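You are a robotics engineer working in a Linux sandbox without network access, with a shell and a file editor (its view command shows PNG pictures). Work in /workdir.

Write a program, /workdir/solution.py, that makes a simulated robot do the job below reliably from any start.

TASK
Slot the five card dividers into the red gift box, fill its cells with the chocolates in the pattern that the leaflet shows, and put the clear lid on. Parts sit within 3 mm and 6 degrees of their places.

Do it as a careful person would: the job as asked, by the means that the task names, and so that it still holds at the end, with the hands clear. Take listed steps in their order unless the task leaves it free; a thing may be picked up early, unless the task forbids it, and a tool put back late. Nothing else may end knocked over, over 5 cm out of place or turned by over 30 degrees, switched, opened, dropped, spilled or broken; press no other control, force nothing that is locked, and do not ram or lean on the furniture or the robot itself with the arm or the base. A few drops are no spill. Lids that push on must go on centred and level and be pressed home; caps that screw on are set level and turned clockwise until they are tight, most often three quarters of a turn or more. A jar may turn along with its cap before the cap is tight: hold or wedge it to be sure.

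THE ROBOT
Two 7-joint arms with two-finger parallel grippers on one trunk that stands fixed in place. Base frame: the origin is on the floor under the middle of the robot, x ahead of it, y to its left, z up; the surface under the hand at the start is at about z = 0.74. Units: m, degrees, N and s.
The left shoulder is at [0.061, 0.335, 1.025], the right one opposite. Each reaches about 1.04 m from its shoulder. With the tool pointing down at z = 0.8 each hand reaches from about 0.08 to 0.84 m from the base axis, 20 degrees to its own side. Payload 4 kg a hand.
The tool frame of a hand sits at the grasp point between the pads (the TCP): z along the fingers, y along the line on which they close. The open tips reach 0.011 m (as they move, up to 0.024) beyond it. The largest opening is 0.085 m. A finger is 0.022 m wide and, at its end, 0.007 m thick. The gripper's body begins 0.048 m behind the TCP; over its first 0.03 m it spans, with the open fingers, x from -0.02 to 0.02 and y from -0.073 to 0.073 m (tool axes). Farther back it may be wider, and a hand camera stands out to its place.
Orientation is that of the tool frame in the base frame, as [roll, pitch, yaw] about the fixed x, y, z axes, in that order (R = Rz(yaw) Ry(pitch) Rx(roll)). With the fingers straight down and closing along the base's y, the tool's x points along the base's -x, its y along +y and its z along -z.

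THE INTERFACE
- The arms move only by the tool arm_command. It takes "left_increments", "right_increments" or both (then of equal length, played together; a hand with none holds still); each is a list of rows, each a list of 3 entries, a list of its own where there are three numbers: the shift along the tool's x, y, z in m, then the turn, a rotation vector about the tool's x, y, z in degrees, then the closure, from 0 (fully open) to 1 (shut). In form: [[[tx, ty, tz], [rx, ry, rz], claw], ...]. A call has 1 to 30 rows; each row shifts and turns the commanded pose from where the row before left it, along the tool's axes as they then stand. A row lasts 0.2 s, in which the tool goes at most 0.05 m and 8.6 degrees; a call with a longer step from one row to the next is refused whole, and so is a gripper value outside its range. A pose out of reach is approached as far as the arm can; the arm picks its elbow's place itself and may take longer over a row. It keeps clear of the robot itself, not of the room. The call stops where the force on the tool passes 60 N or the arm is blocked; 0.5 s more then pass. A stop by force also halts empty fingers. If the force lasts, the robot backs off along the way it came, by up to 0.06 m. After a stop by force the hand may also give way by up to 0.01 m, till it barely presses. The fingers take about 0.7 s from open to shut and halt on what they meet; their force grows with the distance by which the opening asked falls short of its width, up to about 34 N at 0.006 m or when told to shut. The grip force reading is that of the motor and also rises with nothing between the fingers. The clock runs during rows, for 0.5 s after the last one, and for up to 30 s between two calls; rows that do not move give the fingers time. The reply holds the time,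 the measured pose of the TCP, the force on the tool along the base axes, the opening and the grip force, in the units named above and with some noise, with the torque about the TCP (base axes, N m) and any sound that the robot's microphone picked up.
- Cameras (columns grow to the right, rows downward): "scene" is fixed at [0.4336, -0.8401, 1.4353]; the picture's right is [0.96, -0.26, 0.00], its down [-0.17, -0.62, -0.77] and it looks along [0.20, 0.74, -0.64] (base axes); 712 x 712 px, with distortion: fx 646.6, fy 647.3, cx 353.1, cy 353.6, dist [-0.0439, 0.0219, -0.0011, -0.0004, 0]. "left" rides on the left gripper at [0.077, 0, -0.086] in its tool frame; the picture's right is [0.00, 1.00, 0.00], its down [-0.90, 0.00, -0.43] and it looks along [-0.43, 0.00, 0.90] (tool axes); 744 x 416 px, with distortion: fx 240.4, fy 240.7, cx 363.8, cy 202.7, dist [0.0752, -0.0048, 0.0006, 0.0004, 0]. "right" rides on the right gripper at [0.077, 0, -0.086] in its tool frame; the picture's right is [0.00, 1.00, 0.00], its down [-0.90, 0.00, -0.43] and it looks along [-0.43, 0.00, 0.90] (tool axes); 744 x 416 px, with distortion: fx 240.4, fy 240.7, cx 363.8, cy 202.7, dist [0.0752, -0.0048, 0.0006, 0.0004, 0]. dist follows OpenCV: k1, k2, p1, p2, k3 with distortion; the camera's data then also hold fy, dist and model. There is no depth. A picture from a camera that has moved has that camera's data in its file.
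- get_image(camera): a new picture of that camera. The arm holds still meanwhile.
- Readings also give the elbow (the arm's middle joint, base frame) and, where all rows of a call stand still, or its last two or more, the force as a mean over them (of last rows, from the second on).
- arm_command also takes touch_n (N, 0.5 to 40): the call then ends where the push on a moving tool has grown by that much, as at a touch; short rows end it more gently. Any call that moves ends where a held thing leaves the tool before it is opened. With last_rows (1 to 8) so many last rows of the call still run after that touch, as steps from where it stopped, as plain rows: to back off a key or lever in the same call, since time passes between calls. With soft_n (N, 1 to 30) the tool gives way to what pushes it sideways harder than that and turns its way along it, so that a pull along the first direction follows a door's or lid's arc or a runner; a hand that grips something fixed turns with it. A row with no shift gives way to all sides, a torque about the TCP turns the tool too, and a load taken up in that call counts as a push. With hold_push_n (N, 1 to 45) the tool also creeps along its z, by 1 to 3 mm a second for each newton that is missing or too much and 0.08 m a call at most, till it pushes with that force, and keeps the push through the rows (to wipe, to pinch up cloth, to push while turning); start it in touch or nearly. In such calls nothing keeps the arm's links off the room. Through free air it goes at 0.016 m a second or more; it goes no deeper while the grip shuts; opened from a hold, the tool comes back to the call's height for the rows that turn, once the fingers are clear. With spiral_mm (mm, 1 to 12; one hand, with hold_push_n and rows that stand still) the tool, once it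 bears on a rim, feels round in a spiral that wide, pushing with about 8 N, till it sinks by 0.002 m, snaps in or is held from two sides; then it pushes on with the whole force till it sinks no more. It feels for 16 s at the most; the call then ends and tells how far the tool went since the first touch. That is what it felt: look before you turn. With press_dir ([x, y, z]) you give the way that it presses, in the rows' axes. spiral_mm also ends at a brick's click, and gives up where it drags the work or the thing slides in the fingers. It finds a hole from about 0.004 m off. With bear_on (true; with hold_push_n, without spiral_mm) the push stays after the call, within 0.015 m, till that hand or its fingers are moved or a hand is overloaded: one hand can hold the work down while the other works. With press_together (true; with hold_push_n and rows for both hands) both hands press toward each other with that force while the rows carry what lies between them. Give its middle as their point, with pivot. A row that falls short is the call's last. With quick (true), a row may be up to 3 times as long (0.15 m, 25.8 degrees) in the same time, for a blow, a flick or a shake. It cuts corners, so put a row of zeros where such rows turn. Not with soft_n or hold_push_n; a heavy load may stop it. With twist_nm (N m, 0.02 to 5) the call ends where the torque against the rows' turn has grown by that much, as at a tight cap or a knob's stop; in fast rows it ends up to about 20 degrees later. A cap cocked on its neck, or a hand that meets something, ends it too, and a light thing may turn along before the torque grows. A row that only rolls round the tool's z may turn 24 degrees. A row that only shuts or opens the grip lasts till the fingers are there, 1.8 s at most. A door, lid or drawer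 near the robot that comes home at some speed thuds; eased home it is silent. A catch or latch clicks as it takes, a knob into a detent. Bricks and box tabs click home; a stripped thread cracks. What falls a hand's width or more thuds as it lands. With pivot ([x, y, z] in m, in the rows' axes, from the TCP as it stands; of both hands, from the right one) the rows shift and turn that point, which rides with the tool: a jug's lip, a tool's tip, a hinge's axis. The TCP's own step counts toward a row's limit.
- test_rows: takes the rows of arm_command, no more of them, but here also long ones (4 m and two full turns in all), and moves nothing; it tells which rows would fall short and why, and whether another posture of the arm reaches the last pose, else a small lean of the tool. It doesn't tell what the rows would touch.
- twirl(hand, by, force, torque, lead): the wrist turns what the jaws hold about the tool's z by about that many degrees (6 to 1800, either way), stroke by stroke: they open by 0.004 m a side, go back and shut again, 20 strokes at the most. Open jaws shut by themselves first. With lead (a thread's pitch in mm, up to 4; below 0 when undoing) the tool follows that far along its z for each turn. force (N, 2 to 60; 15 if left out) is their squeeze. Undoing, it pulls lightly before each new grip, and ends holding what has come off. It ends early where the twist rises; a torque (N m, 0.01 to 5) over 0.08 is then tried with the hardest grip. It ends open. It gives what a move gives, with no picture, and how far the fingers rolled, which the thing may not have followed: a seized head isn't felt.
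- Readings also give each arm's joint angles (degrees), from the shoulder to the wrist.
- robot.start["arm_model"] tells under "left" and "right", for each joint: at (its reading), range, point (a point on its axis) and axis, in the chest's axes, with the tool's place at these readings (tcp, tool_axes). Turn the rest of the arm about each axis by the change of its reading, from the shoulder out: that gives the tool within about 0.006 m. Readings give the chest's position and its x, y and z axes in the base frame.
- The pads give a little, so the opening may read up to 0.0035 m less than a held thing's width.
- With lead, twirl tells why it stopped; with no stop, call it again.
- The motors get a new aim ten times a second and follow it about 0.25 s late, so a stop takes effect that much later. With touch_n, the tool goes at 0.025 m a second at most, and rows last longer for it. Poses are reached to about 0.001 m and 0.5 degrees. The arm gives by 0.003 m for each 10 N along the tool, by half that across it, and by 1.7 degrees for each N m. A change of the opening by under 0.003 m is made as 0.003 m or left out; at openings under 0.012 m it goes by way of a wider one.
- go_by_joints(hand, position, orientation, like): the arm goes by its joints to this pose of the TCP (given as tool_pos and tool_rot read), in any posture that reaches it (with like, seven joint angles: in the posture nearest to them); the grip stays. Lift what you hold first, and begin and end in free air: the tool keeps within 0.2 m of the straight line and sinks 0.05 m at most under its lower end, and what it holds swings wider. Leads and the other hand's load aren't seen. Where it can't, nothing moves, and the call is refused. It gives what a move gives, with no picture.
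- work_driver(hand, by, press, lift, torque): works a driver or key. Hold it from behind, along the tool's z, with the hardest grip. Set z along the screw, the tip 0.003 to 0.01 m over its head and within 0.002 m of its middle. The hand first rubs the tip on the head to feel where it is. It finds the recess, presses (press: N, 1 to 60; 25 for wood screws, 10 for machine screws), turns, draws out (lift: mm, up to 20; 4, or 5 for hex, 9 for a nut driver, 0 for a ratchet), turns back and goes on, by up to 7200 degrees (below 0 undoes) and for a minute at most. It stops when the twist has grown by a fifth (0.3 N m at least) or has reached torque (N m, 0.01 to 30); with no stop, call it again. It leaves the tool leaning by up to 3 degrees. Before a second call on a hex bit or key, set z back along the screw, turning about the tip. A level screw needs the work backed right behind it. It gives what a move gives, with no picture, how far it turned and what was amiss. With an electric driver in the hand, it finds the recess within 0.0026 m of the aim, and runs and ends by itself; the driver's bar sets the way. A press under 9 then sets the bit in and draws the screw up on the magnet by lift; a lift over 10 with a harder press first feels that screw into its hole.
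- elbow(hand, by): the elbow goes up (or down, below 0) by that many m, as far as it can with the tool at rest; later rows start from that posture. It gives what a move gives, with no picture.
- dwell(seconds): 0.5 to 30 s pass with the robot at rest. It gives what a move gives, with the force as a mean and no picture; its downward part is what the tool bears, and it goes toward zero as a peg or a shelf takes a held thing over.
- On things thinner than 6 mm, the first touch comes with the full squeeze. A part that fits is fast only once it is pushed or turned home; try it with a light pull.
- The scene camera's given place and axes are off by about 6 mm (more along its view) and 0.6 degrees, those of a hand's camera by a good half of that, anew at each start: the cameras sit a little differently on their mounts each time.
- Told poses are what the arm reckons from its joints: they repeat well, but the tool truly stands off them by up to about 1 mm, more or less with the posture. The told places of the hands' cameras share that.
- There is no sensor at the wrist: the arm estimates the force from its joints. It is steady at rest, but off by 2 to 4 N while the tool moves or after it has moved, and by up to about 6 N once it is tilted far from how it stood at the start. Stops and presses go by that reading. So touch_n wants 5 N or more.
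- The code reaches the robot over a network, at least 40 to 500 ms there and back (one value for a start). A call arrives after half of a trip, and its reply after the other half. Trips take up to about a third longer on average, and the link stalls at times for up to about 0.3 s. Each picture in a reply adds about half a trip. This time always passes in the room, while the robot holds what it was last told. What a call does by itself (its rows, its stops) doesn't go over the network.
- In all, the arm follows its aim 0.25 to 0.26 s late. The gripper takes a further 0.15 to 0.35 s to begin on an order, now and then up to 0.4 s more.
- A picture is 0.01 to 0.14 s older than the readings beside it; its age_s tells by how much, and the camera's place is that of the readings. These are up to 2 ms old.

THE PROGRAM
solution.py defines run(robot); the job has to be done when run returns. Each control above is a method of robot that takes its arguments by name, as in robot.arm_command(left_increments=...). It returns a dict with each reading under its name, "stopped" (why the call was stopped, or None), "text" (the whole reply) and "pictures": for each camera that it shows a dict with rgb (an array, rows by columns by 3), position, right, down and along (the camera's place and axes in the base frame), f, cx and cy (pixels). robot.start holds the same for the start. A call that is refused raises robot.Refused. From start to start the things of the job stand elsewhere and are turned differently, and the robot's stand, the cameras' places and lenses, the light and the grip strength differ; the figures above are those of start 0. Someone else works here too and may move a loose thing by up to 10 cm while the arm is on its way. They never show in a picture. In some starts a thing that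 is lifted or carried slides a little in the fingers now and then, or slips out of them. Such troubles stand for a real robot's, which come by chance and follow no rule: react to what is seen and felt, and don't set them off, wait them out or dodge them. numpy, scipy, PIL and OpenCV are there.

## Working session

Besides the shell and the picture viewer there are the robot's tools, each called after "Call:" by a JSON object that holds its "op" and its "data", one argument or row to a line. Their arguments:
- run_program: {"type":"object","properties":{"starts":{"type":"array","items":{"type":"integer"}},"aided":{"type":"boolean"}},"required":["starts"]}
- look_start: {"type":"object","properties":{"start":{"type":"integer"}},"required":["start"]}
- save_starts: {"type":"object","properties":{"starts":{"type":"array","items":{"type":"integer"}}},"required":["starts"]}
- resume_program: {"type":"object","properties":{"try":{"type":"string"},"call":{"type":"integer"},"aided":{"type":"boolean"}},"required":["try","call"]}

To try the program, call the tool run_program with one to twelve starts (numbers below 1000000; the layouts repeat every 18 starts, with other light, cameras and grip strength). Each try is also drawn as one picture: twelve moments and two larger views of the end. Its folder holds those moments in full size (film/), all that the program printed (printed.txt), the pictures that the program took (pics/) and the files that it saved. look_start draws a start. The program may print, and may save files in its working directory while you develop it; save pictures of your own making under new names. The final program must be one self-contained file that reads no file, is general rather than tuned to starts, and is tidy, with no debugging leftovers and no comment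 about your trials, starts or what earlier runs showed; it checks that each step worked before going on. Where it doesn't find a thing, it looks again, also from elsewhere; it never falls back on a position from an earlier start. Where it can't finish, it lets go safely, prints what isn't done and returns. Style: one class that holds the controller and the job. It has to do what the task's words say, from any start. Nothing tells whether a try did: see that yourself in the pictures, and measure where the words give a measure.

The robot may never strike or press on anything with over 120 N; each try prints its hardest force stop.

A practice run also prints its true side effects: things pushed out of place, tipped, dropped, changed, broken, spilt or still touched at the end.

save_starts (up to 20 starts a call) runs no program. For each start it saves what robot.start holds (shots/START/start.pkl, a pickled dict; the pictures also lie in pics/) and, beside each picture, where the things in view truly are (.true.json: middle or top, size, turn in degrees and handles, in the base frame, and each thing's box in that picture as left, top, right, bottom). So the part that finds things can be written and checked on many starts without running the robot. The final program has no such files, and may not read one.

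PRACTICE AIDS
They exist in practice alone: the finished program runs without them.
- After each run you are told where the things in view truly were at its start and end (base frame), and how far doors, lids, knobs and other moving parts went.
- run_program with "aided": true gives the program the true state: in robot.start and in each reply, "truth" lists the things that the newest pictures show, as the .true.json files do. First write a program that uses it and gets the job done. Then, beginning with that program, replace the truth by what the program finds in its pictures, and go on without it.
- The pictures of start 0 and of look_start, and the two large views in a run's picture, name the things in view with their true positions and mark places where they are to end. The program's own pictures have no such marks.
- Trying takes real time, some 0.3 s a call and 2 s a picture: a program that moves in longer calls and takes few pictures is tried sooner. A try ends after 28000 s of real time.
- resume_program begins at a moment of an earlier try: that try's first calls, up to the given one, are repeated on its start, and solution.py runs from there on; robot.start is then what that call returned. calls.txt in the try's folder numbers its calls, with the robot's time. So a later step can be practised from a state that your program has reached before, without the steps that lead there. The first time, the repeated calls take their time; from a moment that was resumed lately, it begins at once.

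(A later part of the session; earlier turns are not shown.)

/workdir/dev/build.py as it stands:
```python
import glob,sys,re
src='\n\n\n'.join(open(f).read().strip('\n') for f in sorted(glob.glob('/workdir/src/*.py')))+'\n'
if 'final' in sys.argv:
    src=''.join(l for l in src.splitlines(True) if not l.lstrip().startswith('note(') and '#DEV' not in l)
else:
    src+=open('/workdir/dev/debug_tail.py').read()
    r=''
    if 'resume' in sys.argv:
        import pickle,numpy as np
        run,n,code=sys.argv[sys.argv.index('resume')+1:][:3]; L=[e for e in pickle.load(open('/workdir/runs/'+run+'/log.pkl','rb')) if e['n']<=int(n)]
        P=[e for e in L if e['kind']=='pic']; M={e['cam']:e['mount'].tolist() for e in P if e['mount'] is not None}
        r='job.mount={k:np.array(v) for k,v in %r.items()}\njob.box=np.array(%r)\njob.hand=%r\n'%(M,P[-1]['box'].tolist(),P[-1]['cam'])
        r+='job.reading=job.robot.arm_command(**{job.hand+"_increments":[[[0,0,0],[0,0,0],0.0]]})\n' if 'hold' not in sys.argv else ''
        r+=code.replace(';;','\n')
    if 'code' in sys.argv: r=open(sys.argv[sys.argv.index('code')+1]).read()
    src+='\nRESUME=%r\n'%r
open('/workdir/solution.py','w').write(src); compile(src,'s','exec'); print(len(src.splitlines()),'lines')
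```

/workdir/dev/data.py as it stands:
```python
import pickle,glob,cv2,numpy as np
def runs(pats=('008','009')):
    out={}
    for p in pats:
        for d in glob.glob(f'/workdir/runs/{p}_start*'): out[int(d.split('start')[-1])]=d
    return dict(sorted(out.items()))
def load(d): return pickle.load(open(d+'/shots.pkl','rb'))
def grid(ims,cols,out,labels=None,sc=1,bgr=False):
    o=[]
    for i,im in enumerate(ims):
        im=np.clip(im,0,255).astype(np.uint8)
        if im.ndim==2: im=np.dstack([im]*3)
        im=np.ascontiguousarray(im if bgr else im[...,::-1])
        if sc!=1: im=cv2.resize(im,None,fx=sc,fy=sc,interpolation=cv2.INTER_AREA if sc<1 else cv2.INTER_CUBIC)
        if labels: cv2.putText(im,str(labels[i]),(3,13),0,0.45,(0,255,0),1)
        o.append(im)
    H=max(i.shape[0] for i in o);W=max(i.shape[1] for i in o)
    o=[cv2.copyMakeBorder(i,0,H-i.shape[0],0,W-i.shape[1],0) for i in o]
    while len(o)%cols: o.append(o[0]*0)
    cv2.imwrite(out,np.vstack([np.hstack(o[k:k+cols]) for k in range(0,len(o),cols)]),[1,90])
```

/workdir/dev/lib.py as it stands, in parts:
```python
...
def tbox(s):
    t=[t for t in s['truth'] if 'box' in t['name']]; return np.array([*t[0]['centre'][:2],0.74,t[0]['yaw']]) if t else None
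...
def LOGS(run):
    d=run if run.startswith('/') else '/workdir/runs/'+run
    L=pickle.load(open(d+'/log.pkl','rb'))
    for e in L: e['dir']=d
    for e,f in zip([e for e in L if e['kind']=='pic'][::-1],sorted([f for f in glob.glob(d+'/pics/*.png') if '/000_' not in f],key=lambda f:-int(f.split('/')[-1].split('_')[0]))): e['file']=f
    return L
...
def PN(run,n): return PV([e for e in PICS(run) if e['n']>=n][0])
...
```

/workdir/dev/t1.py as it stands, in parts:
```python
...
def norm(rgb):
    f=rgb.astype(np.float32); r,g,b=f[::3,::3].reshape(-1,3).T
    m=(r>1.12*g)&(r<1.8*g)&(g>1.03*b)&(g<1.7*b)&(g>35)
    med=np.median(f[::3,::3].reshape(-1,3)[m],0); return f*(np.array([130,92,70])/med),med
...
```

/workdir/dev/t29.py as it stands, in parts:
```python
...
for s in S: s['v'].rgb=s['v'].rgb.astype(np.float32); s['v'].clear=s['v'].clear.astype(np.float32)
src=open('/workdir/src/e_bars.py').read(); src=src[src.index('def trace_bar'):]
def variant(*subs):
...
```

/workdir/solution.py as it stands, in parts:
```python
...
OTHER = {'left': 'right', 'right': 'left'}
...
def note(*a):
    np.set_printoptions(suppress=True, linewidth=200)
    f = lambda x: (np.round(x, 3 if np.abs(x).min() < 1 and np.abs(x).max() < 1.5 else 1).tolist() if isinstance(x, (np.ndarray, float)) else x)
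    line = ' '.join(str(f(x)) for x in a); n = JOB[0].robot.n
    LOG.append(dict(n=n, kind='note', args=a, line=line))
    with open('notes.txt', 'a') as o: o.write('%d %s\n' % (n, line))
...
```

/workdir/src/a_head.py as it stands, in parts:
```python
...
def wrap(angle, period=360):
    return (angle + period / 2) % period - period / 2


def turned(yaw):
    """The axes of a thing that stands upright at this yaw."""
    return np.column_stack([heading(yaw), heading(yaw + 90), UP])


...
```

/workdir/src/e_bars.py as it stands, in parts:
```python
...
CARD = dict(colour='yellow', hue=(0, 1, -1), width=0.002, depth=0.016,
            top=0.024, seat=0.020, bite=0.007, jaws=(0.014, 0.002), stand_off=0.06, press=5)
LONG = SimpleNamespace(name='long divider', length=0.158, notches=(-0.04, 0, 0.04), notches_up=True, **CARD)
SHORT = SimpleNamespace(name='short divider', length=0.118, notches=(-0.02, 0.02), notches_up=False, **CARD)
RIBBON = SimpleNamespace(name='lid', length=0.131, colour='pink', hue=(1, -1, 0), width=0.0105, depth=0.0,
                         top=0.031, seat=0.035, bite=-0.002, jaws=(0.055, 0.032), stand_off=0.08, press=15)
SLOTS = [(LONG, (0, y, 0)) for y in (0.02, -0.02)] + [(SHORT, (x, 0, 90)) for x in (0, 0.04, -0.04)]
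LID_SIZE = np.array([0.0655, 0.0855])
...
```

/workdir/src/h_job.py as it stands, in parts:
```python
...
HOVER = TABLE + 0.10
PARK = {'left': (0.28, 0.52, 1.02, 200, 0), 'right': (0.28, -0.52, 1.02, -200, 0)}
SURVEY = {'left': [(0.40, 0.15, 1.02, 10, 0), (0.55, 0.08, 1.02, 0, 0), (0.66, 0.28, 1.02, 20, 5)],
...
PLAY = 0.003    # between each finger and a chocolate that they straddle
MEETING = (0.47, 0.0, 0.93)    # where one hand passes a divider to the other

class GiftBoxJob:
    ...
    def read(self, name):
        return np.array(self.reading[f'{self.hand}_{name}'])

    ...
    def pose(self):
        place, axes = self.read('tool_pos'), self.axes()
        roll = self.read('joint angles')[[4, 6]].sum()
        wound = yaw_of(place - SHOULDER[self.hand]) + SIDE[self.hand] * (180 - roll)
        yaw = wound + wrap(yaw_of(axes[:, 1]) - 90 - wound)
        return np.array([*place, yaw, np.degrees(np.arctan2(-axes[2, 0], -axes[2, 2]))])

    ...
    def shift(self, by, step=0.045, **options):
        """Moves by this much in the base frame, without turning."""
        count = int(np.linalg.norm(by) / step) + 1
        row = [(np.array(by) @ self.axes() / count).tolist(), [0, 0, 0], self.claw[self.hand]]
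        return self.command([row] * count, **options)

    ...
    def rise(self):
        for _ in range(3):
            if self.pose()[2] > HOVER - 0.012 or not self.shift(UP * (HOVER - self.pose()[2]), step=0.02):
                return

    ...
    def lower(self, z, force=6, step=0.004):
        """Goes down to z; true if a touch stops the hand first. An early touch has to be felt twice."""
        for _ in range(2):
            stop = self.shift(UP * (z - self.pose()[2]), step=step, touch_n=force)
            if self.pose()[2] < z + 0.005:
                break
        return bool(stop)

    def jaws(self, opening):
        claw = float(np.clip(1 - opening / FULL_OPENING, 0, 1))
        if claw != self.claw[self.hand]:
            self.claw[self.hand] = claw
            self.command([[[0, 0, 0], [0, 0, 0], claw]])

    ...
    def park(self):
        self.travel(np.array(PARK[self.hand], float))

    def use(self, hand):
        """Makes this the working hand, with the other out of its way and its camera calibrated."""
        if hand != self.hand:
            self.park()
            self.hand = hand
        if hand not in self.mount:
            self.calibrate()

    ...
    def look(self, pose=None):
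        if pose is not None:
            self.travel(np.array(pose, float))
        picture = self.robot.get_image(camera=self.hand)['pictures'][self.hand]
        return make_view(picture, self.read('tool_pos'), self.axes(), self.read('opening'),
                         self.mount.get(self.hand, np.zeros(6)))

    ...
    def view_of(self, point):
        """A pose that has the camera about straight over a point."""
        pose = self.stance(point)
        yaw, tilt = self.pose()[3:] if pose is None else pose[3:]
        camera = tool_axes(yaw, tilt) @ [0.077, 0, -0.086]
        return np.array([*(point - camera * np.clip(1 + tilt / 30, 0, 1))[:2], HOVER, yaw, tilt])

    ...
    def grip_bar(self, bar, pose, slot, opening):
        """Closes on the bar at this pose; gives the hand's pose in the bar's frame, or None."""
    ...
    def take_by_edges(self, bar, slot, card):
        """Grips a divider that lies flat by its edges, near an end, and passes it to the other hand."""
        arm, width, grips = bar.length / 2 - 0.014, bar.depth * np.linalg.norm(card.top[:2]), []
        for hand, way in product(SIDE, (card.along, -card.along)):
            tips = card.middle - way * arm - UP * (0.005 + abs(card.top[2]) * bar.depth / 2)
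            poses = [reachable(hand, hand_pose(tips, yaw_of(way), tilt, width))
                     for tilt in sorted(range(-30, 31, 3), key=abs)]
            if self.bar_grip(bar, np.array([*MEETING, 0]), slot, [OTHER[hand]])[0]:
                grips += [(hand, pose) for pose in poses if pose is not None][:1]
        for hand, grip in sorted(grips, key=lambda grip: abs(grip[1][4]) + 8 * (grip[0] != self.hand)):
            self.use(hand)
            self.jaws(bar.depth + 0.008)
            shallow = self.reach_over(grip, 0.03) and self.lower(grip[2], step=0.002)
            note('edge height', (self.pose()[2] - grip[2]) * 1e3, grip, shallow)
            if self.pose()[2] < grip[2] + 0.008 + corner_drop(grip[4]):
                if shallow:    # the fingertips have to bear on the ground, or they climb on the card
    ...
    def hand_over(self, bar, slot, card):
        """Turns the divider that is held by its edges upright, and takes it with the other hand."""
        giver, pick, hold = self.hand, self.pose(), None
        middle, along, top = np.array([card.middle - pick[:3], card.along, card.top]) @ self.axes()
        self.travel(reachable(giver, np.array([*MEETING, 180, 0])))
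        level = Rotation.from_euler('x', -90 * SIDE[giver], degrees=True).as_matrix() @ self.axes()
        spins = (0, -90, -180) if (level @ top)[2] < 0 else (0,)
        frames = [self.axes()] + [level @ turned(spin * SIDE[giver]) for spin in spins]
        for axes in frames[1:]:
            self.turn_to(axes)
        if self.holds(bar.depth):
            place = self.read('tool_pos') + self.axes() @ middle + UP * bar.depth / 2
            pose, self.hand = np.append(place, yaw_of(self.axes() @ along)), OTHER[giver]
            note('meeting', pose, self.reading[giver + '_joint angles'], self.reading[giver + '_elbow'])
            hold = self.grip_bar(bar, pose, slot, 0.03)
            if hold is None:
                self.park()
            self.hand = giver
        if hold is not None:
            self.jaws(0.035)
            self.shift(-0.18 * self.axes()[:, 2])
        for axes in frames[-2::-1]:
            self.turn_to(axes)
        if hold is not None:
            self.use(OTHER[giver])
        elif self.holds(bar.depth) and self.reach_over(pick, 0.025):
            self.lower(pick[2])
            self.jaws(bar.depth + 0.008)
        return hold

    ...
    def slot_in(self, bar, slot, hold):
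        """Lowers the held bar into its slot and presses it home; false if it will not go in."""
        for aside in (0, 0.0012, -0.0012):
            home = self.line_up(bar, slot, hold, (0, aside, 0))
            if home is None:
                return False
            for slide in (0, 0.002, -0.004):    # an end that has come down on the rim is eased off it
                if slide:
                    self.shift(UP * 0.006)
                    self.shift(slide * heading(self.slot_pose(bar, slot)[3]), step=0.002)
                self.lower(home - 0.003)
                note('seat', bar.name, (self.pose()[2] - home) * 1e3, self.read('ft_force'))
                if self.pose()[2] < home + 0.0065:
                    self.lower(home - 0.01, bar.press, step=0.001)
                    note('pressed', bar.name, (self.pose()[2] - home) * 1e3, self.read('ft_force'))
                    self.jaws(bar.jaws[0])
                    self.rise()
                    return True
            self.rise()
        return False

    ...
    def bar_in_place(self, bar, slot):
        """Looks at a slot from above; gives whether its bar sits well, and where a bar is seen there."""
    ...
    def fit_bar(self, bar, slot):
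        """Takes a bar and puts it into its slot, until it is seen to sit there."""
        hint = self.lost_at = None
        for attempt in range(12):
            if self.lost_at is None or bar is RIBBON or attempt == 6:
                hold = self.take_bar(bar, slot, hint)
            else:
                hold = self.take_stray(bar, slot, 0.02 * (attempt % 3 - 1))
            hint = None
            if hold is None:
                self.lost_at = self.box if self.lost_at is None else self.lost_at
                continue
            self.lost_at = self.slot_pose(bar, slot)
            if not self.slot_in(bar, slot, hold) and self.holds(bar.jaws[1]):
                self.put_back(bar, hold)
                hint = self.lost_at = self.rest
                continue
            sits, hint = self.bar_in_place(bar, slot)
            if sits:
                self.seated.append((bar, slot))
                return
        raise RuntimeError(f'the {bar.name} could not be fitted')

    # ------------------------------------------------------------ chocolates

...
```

```bash
cd /workdir/dev; cat > t55.py <<'EOF'
from lib import *
import os
rows=[]
for d in sorted(glob.glob('/workdir/runs/02[0-9]_start*')):
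    if not os.path.exists(d+'/log.pkl'): continue
    L=pickle.load(open(d+'/log.pkl','rb'))
    st={}
    for e in L:
        if e['kind']=='pic': pic=e
        if e['kind']=='arm': arm=e
        if e['kind']!='note': continue
        a=e['args']
        if a[0] in('held','seat','pressed') and a[1]=='short divider': st[a[0]]=a; st[a[0]+'r']=arm['reading']; st['hand']=pic['cam']
        if a[0]=='held' and a[1]=='short divider': st['hp']=pic
        if a[0]=='after' and a[1]=='short divider' and a[2] is not None and 'pressed' in st and pic['truth']:
            r=st['pressedr']; h=st['hand']; p=np.array(r[h+'_tool_pos'])
            T=[t for t in pic['truth'] if 'short' in t['name']]; t=min(T,key=lambda t:np.linalg.norm(np.array(t['centre'][:2])-p[:2]))
            R=Rotation.from_euler('xyz',r[h+'_tool_rot'],degrees=True).as_matrix()
            b0=tbox(st['hp']); b1=tbox(pic)
            rows.append((t['tilt'],os.path.basename(d),pic['n'],'after',np.round(a[2],1),'seat',round(st['seat'][2],1),round(st['pressed'][2],1),'tilt',round(np.degrees(np.arctan2(-R[2,0],-R[2,2]))),'roll',round(np.degrees(R[2,1]),1),'op',r[h+'_opening'],'F',np.round(np.array(r[h+'_ft_force'])@R,1),'boxmove',np.round((b1-b0)[:2]*1e3)))
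            st={}
for r in sorted(rows,key=lambda r:-r[0])[:60]: print(*r)
print(len(rows))
EOF
python t55.py
```

```text
8 029_start81 425 after [ 1.8  0.7  0.  -0.2] seat 5.6 5.6 tilt 9 roll -0.3 op 0.0025 F [ 0.1  0.6 -1.6] boxmove [0. 0.]
1 027_start73 180 after [0.7 0.3 0.  0.4] seat 1.7 1.7 tilt -2 roll 0.3 op 0.0022 F [ 0.4 -0.2  0.7] boxmove [-1.  0.]
0 020_start0 100 after [ 0.5 -0.1  0.  -0.4] seat 2.5 2.2 tilt 0 roll 0.0 op 0.0024 F [1.2 0.2 0.7] boxmove [ 0. -1.]
0 020_start0 138 after [ 0.1 -0.2  0.   0.1] seat -1.2 -1.3 tilt -1 roll 0.0 op 0.0024 F [ 1.  -1.2  0.9] boxmove [0. 0.]
0 020_start0 158 after [ 0.4 -0.4  0.   0.2] seat -1.3 -1.2 tilt 0 roll -0.1 op 0.0024 F [-0.2 -0.2  0.3] boxmove [0. 1.]
0 020_start1 82 after [0.2 0.6 0.  0.5] seat -0.2 -0.1 tilt 0 roll 0.0 op 0.0023 F [ 2.8  0.6 -2.7] boxmove [0. 0.]
0 020_start1 104 after [ 0.4 -0.1  0.  -0.1] seat -0.3 -0.3 tilt 0 roll -0.2 op 0.0023 F [ 0.2 -0.3 -2.6] boxmove [0. 0.]
0 020_start1 135 after [ 0.5 -0.1  0.  -0.2] seat -1.0 -1.0 tilt 0 roll -0.2 op 0.0023 F [ 2.8  1.5 -3.6] boxmove [0. 0.]
0 020_start13 76 after [0.2 0.4 0.  0.2] seat -0.8 -0.8 tilt 0 roll 0.2 op 0.0023 F [ 1.2 -0.2 -0.6] boxmove [0. 0.]
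0 020_start13 99 after [-0.2 -0.   0.   0.2] seat -0.5 -0.5 tilt 0 roll -0.2 op 0.0023 F [-0.2  0.3 -0.5] boxmove [0. 0.]
0 020_start13 118 after [ 0.2 -0.2  0.   0. ] seat -1.0 -1.0 tilt 0 roll -0.1 op 0.0023 F [ 1.  -1.   0.3] boxmove [1. 0.]
0 020_start2 102 after [ 0.   0.5  0.  -0.2] seat 2.1 2.9 tilt 0 roll 0.0 op 0.0024 F [ 1.2  0.  -1.3] boxmove [ 0. -1.]
0 020_start2 121 after [-0.5  0.1  0.   0.4] seat -0.6 -0.5 tilt 0 roll -0.0 op 0.0024 F [ 0.1  0.2 -1.5] boxmove [0. 0.]
0 020_start2 145 after [0.4 0.1 0.  0.4] seat -0.5 -0.5 tilt 0 roll 0.0 op 0.0024 F [0.6 0.  0.2] boxmove [0. 1.]
0 023_start40 83 after [ 0.9  0.8  0.  -0. ] seat -0.5 -0.5 tilt 0 roll 0.2 op 0.0024 F [-0.7 -1.  -0. ] boxmove [1. 0.]
0 023_start40 100 after [0.9 0.1 0.  0.3] seat -0.9 -0.8 tilt 0 roll 0.0 op 0.0024 F [ 0.5 -1.4  0.9] boxmove [0. 0.]
0 023_start40 146 after [ 0.9  0.2  0.  -0.1] seat -0.4 -0.4 tilt 0 roll 0.4 op 0.0024 F [-0.4 -0.9  0.1] boxmove [0. 0.]
0 023_start44 74 after [0.9 0.1 0.  0.1] seat -0.9 -0.9 tilt 0 roll -0.2 op 0.0026 F [ 0.5  1.9 -1.1] boxmove [1. 0.]
0 023_start44 95 after [ 0.7 -0.4  0.   0.3] seat -1.0 -1.0 tilt 0 roll 0.3 op 0.0026 F [-0.1  0.6 -1.4] boxmove [0. 0.]
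0 023_start44 117 after [ 0.7 -0.2  0.   0.1] seat -0.7 -0.7 tilt 0 roll 0.1 op 0.0026 F [-0.1  0.7 -1.8] boxmove [0. 0.]
0 023_start47 74 after [-1.1  0.   0.   0. ] seat -0.2 -0.2 tilt 0 roll 0.0 op 0.0023 F [ 1.6 -0.7 -0.4] boxmove [ 0. -1.]
0 023_start47 96 after [-0.9  0.3  0.  -0. ] seat -0.6 -0.5 tilt 0 roll 0.1 op 0.0023 F [ 3.4 -0.1 -1.8] boxmove [0. 1.]
0 023_start47 117 after [-0.8 -0.1  0.  -0.1] seat -0.5 -0.5 tilt 0 roll -0.1 op 0.0023 F [ 1.1  0.6 -1.5] boxmove [ 0. -1.]
0 023_start49 93 after [1.  0.  0.  0.2] seat -0.8 -0.8 tilt 0 roll 0.0 op 0.0025 F [ 0.8 -0.1 -1.6] boxmove [0. 0.]
0 023_start49 115 after [ 1.1  0.3  0.  -0. ] seat -0.5 -0.5 tilt 0 roll 0.1 op 0.0025 F [-1.1  0.1 -2.3] boxmove [0. 0.]
0 023_start49 210 after [ 1.  -0.4  0.  -0.1] seat 0.6 -0.8 tilt 0 roll -0.2 op 0.0025 F [-1.  -0.5 -2.1] boxmove [0. 0.]
0 023_start50 74 after [-0.8  0.2  0.   0.2] seat -1.1 -1.1 tilt 0 roll -0.1 op 0.0024 F [-1.   1.1 -0.4] boxmove [0. 0.]
0 023_start50 95 after [-0.9 -1.1  0.  -0.3] seat -0.2 -0.2 tilt 0 roll 0.5 op 0.0024 F [ 1.2  1.  -0.4] boxmove [0. 0.]
0 023_start50 120 after [ 0.8  1.1  0.  -0.3] seat -0.3 -0.3 tilt 0 roll 0.3 op 0.0024 F [ 0.8 -1.3  2.9] boxmove [0. 0.]
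0 026_start55 83 after [ 0.7 -0.4  0.   0. ] seat -0.8 -0.8 tilt 0 roll -0.4 op 0.0023 F [ 0.6 -0.1 -0.6] boxmove [0. 0.]
0 026_start55 102 after [1.  0.2 0.  0. ] seat -0.4 -0.4 tilt 0 roll -0.0 op 0.0023 F [-0.1 -0.8  1.8] boxmove [0. 0.]
0 026_start55 132 after [ 0.5  0.3  0.  -0.2] seat -1.2 -1.6 tilt 0 roll -0.1 op 0.0023 F [-0.   0.1 -0.2] boxmove [0. 0.]
0 026_start56 79 after [ 0.9 -1.   0.  -0.1] seat -0.4 -0.4 tilt 0 roll -0.3 op 0.0024 F [ 0.2  2.1 -2.2] boxmove [0. 0.]
0 026_start56 97 after [ 0.8 -1.1  0.   0.1] seat -1.2 -1.2 tilt 0 roll 0.1 op 0.0024 F [ 0.2  0.7 -0.3] boxmove [0. 1.]
0 026_start56 117 after [-0.5  0.4  0.  -0.2] seat -1.4 -1.4 tilt 0 roll -0.1 op 0.0024 F [-0.7 -1.1 -0.1] boxmove [0. 0.]
0 026_start57 81 after [-0.8 -0.3  0.   0.2] seat -1.2 -1.2 tilt 0 roll 0.0 op 0.0025 F [ 0.9 -0.3 -2.1] boxmove [-1.  0.]
0 026_start57 98 after [-0.8 -0.2  0.  -0.1] seat -0.4 -0.4 tilt 0 roll 0.3 op 0.0025 F [ 1.   0.6 -3.1] boxmove [0. 0.]
0 026_start57 118 after [-0.9  0.2  0.  -0.1] seat -1.1 -1.1 tilt 0 roll 0.0 op 0.0025 F [ 1.1 -0.4 -2.9] boxmove [0. 0.]
0 026_start59 74 after [-0.3 -0.3  0.   0.2] seat 0.3 -0.4 tilt 0 roll 0.1 op 0.0024 F [ 0.7 -0.6 -0.8] boxmove [0. 0.]
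0 026_start59 97 after [-0.8  0.3  0.  -0.2] seat -0.6 -0.6 tilt 0 roll -0.4 op 0.0024 F [ 2.6 -1.6 -0.9] boxmove [1. 0.]
0 026_start59 118 after [-0.7  0.4  0.  -0. ] seat -0.6 -0.6 tilt 0 roll 0.0 op 0.0024 F [ 1.4 -1.1 -3.2] boxmove [0. 0.]
0 026_start60 80 after [ 0.6 -0.2  0.  -0. ] seat -1.0 -0.9 tilt 0 roll -0.3 op 0.0023 F [1.  0.6 0.2] boxmove [0. 0.]
0 026_start60 105 after [ 0.9 -0.3  0.   0.2] seat -0.5 -0.5 tilt 0 roll -0.1 op 0.0023 F [ 0.4  0.7 -0.9] boxmove [0. 0.]
0 026_start60 136 after [-0.7  0.4  0.  -0.2] seat -1.0 -1.0 tilt 0 roll 0.2 op 0.0023 F [-0.5 -1.6 -0.6] boxmove [0. 0.]
0 026_start61 68 after [-1.  -0.8  0.   0.1] seat -0.8 -0.8 tilt 0 roll 0.3 op 0.0024 F [-1.  -0.5 -0.7] boxmove [-1.  0.]
0 026_start61 103 after [ 1.   0.2  0.  -0.6] seat -1.0 -0.9 tilt 0 roll 0.1 op 0.0024 F [ 0.6 -0.  -0.4] boxmove [1. 0.]
0 026_start61 136 after [ 0.9  0.8  0.  -0.3] seat -0.8 -0.7 tilt 0 roll 0.1 op 0.0024 F [0.7 1.  0.3] boxmove [0. 0.]
0 026_start63 70 after [-1.1 -0.1  0.   0.1] seat -0.5 -0.5 tilt 0 roll 0.1 op 0.0023 F [ 1.2  0.7 -1.1] boxmove [0. 0.]
0 026_start63 91 after [-0.7 -0.   0.  -0.4] seat -0.7 -0.7 tilt 0 roll 0.2 op 0.0023 F [ 0.8  1.3 -0.6] boxmove [0. 0.]
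0 026_start63 122 after [ 1.1 -0.1  0.   0.6] seat 0.1 -1.1 tilt 1 roll 0.3 op 0.0023 F [-1.7 -0.8 -0.9] boxmove [0. 0.]
0 026_start66 71 after [1.1 0.7 0.  0.2] seat -0.9 -0.9 tilt 0 roll 0.1 op 0.0024 F [-1.6 -0.4  1. ] boxmove [1. 0.]
0 026_start66 91 after [ 1.1 -0.3  0.  -0.2] seat -0.9 -0.9 tilt 0 roll -0.1 op 0.0024 F [ 1.3 -0.7  0.4] boxmove [-1. -1.]
0 026_start66 117 after [ 1.1 -0.1  0.   0.4] seat -0.7 -0.7 tilt 0 roll -0.1 op 0.0024 F [-0.7 -1.6  0.8] boxmove [1. 0.]
0 026_start69 73 after [-0.7  0.1  0.   0. ] seat -0.5 -0.5 tilt 0 roll 0.2 op 0.0023 F [-0.5 -1.4 -1.5] boxmove [0. 0.]
0 026_start69 90 after [ 1.  -0.5  0.   0.5] seat -0.8 -0.8 tilt 0 roll -0.0 op 0.0023 F [-0.4  1.7 -0.6] boxmove [0. 0.]
0 026_start69 111 after [-0.7  0.4  0.   0. ] seat -0.6 -0.6 tilt 0 roll -0.1 op 0.0023 F [ 0.9 -0.5 -1.4] boxmove [0. 0.]
0 026_start70 72 after [-0.9 -0.3  0.   0.1] seat -0.8 -0.7 tilt 0 roll 0.1 op 0.0023 F [0.5 0.4 0.3] boxmove [0. 0.]
0 026_start70 95 after [-1.  -0.   0.   0.5] seat -0.8 -0.8 tilt 0 roll -0.3 op 0.0023 F [-1.   1.6 -0.4] boxmove [0. 0.]
0 026_start70 119 after [ 1.  -0.3  0.  -0.4] seat -1.0 -0.9 tilt 0 roll -0.1 op 0.0023 F [ 0.4 -0.8  1.5] boxmove [0. 0.]
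0 026_start71 73 after [0.5 0.3 0.  0. ] seat -0.4 -0.4 tilt 0 roll 0.2 op 0.0024 F [ 0.5  1.  -2.8] boxmove [1. 0.]
89
```

```bash
cd /workdir/dev; cat > t56.py <<'EOF'
from lib import *
import os
for run in ('023_start47','020_start2','026_start61','026_start59','020_start13'):
    L=LOGS(run); print(run); last=None
    for e in L:
        if e['kind']=='note' and e['args'][0] in('held','seat','pressed','after') and 'divider' in e['args'][1]: print('    ',e['n'],e['line'][:90])
        if e['kind']=='pic' and e['truth']:
            b=[t for t in e['truth'] if 'box' in t['name']]
            if not b: continue
            b=b[0]; B=turned(e['box'][3]+wrap(b['yaw']-e['box'][3],180)) if e['box'] is not None else np.eye(3)
            o=sorted([(*np.round((np.array(t['centre'])-b['centre'])@B*1e3)[:2].astype(int).tolist(),t['tilt']) for t in e['truth'] if 'divider' in t['name'] and t['centre'][2]<0.7535])
            k=[x[2] for x in o if x[2]]
            if k!=last and len(o)>2: print(e['n'],e['tag'],o)
            last=k
    if run=='020_start2': break
EOF
python t56.py | cut -c1-130
```

```text
023_start47
     25 held long divider [-0.136, 0.082, 0.0, -0.296] True 2.7
     27 seat long divider 0.232 [-0.5, 0.5, 4.0]
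     28 pressed long divider 0.232 [0.4, 0.2, 1.3]
     32 after long divider [0.356, 0.148, 0.0, -0.045] True 3.8
     45 held long divider [-0.731, 0.354, 0.0, -0.415] True 6.1
     47 seat long divider -0.184 [-1.2, 2.8, 1.3]
     48 pressed long divider -0.184 [-0.5, 2.6, 1.6]
     52 after long divider [-0.163, -0.493, 0.0, -0.018] True 3.8
     64 held short divider [0.178, 0.509, 0.0, -0.215] True 2.4
     69 seat short divider -0.167 [-0.9, 1.2, 0.4]
     70 pressed short divider -0.167 [-1.2, 1.3, 0.4]
     74 after short divider [-1.144, 0.035, 0.0, 0.014] True 1.9
     89 held short divider [0.579, -0.388, 0.0, -0.325] True 2.4
     91 seat short divider -0.61 [-2.0, 2.7, 5.8]
     92 pressed short divider -0.51 [-1.3, 3.1, 1.8]
96 bar_in_place [(-1, -21, 0), (-1, 20, 0), (0, -1, 1), (40, 0, 0)]
     96 after short divider [-0.893, 0.292, 0.0, -0.005] True 1.5
     110 held short divider [-0.175, 1.007, 0.0, -0.141] True 2.3
     112 seat short divider -0.502 [-0.9, 0.6, 6.4]
     113 pressed short divider -0.502 [0.2, 1.3, 1.5]
117 bar_in_place [(-40, 0, 0), (0, 0, 1), (0, 20, 0), (1, -20, 0), (41, 0, 7)]
     117 after short divider [-0.83, -0.113, 0.0, -0.071] True 1.5
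020_start2
     28 held long divider [0.63, -0.148, 0.0, 0.315] True 2.7
     33 seat long divider -0.128 [0.5, -0.7, 0.7]
     34 pressed long divider -0.028 [0.8, -1.2, 0.7]
     38 after long divider [0.473, 0.022, 0.0, -0.08] True 1.1
     54 held long divider [0.295, -0.03, 0.0, -0.061] True 2.7
     59 seat long divider -0.131 [0.7, 0.6, 1.2]
     60 pressed long divider -0.131 [0.2, 0.8, 1.0]
     64 after long divider [-0.172, -0.026, 0.0, -0.077] True 1.4
     81 held short divider [-1.05, -1.203, 0.0, 0.006] True 2.4
     83 seat short divider 16.6 [1.3, -0.3, 0.4]
     88 held short divider [0.2, 2.0, 0.0, 0.0] True 5.1
     90 seat short divider 14.4 [1.7, -0.1, -0.5]
     94 held short divider [0.494, -0.375, 0.0, -0.147] True 6.9
     97 seat short divider 2.1 [0.2, -1.2, 0.5]
     98 pressed short divider 2.9 [0.0, -1.2, 1.3]
     102 after short divider [0.017, 0.525, 0.0, -0.156] True 0.508
     114 held short divider None None None
     116 seat short divider -0.587 [-0.2, 0.1, 3.4]
     117 pressed short divider -0.487 [0.2, 0.1, 1.5]
     121 after short divider [-0.464, 0.055, 0.0, 0.445] True 0.397
     134 held short divider [-0.614, -1.419, 0.0, 0.408] True 3.3
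     136 held short divider [-0.003, 0.112, 0.0, 0.001] True 3.5
     140 seat short divider -0.535 [0.1, -1.0, 2.2]
     141 pressed short divider -0.535 [0.0, -0.6, -0.2]
145 bar_in_place [(-40, 1, 0), (0, 0, 5), (0, 20, 0), (1, -20, 0), (40, -1, 5)]
     145 after short divider [0.425, 0.056, 0.0, 0.364] True 0.629
242 look_into [(-41, 1, 5), (-1, 0, 0), (-1, 20, 0), (0, -20, 0), (40, -1, 0)]
256 look_into [(-40, 0, 0), (0, -21, 0), (0, 0, 5), (0, 20, 0), (40, -1, 5)]
545 look_into [(-40, 0, 1), (-1, 0, 0), (-1, 20, 0), (0, -20, 0), (40, 0, 0)]
559 look_into [(-40, 0, 3), (0, -20, 0), (0, 0, 0), (0, 20, 0), (40, 1, 0)]
```

```bash
cd /workdir/dev; python -c "
from lib import *
v=PN('029_start77',515)
a=cv2.resize(np.clip(v.rgb[40:200,350:450],0,255),None,fx=5,fy=5,interpolation=cv2.INTER_CUBIC)
v=PN('029_start77',483)
b=cv2.resize(np.clip(v.rgb[60:220,470:620],0,255),None,fx=5,fy=5,interpolation=cv2.INTER_CUBIC)
grid([a,b],2,'/workdir/v/a.jpg')
"
```

```text
(no output)
```

View /workdir/v/a.jpg

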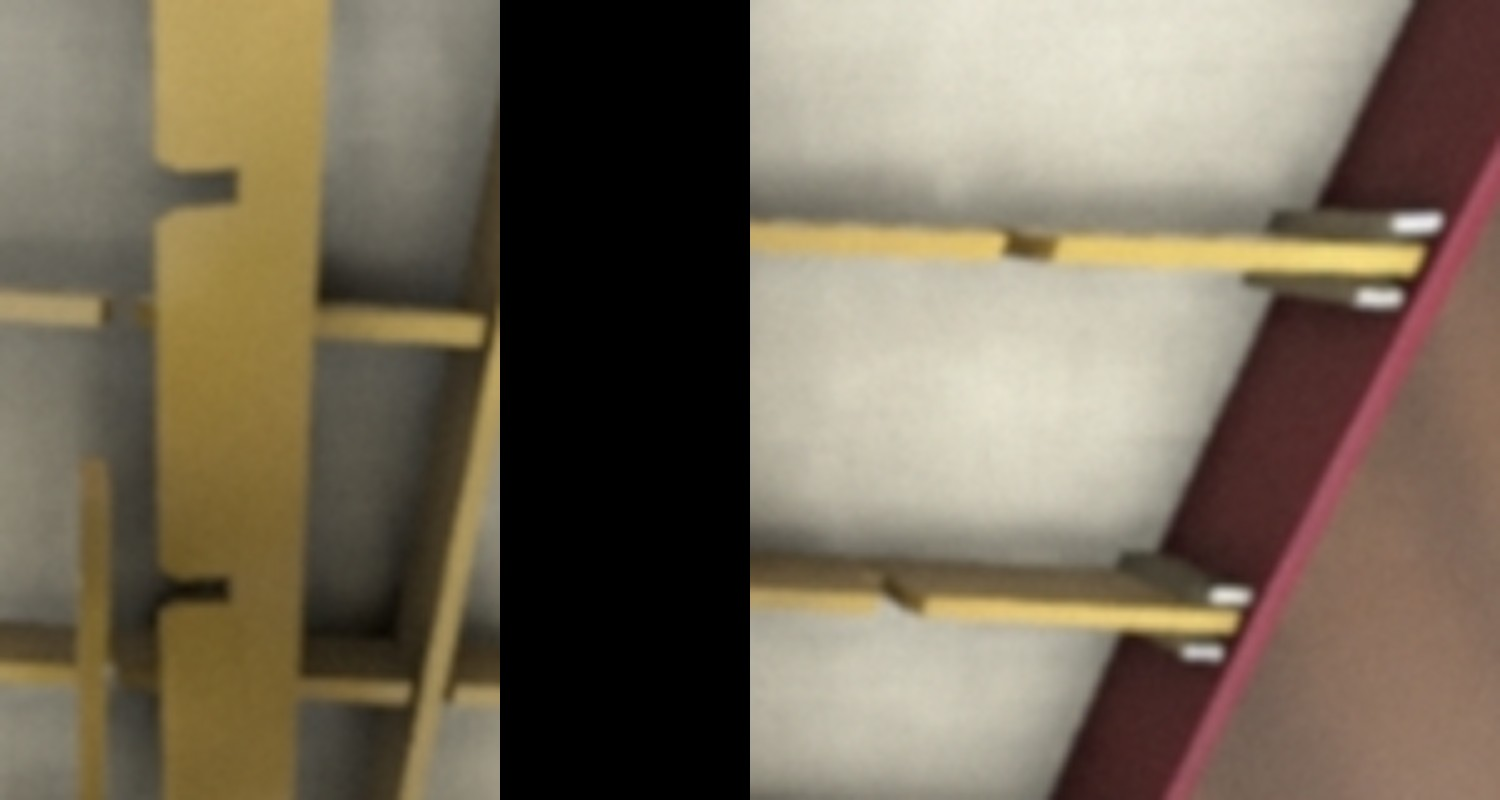

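```bash
cd /workdir; cp -r src src_bak4; cat dev/x_cards.py; python - <<'EOF'
import re
p='src/h_job.py'; s=open(p).read()
s=s.replace("PARK = {'left': (0.28, 0.52, 1.02, 200, 0),","PARK = {'left': (0.28, 0.44, 1.02, 200, 0),")
s=s.replace("MEETING = (0.47, 0.0, 0.93)    # where one hand passes a divider to the other",
"MEETING = {'left': (0.47, -0.15, 0.93), 'right': (0.47, 0.1, 0.93)}    # where this hand passes a divider on")
s=s.replace("np.array([*MEETING, 0]), slot, [OTHER[hand]]","np.array([*MEETING[hand], 0]), slot, [OTHER[hand]]")
s=s.replace("np.array([*MEETING, 180, 0])","np.array([*MEETING[giver], 180, 0])")
old=s[s.index("            hold = self.grip_bar(bar, pose, slot, 0.03)\n"):s.index("        for axes in frames[-2::-1]:")]
new='''            hold = self.grip_bar(bar, pose, slot, 0.03)
            if hold is not None:
                self.hand = giver
                self.jaws(0.035)
                self.hand = OTHER[giver]
            self.shift(0.25 * level[:, 2])
            self.hand = giver
'''
s=s.replace(old,new)
old=s[s.index("                self.lower(home - 0.003)\n"):s.index("                    self.jaws(bar.jaws[0])\n                    self.rise()\n                    return True")]
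new='''                self.lower(home + bar.fall)
                note('seat', bar.name, (self.pose()[2] - home) * 1e3, self.read('ft_force'))
                if self.pose()[2] < home + max(0.0065, bar.fall + 0.003):
                    if bar.press:
                        self.lower(home - 0.01, bar.press, step=0.001)
                    note('pressed', bar.name, (self.pose()[2] - home) * 1e3, self.read('ft_force'))
'''
s=s.replace(old,new)
s=s.replace('''            sits, hint = self.bar_in_place(bar, slot)
            if sits:
                self.seated.append((bar, slot))
                return
''','''            sits, hint = self.bar_in_place(bar, slot)
            if sits:
                self.seated.append((bar, slot))
                return
            if hint is not None:
                self.lost_at = hint
''')
open(p,'w').write(s)
p='src/e_bars.py'; s=open(p).read()
s=s.replace("stand_off=0.06, press=5)","stand_off=0.06)")
s=s.replace("notches_up=True, **CARD)","notches_up=True,\n                       fall=-0.003, press=5, **CARD)")
s=s.replace("notches_up=False, **CARD)","notches_up=False,\n                        fall=0.007, press=0, **CARD)")
s=s.replace("stand_off=0.08, press=15)","stand_off=0.08,\n                         fall=-0.003, press=15)")
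open(p,'w').write(s)
EOF
cat > dev/x_cards0.py <<'EOF'
job.use('left')
for bar, slot in SLOTS:
    job.fit_bar(bar, slot)
job.look(job.view_of(job.box[:3]))
job.park()
EOF
python dev/build.py code dev/x_cards0.py; tail -3 solution.py | cut -c1-200
```

```text
INJECT = dict(within=['slot_in'], width=(0.001, 0.004), key=lambda j: len(j.seated), fuse=(0.035, 0.36), p=1.0)
job.use('left')
for bar, slot in SLOTS:
    job.fit_bar(bar, slot)
job.park()
1648 lines
        pickle.dump(LOG, open('log.pkl', 'wb'))

RESUME="job.use('left')\nfor bar, slot in SLOTS:\n    job.fit_bar(bar, slot)\njob.look(job.view_of(job.box[:3]))\njob.park()\n"
```

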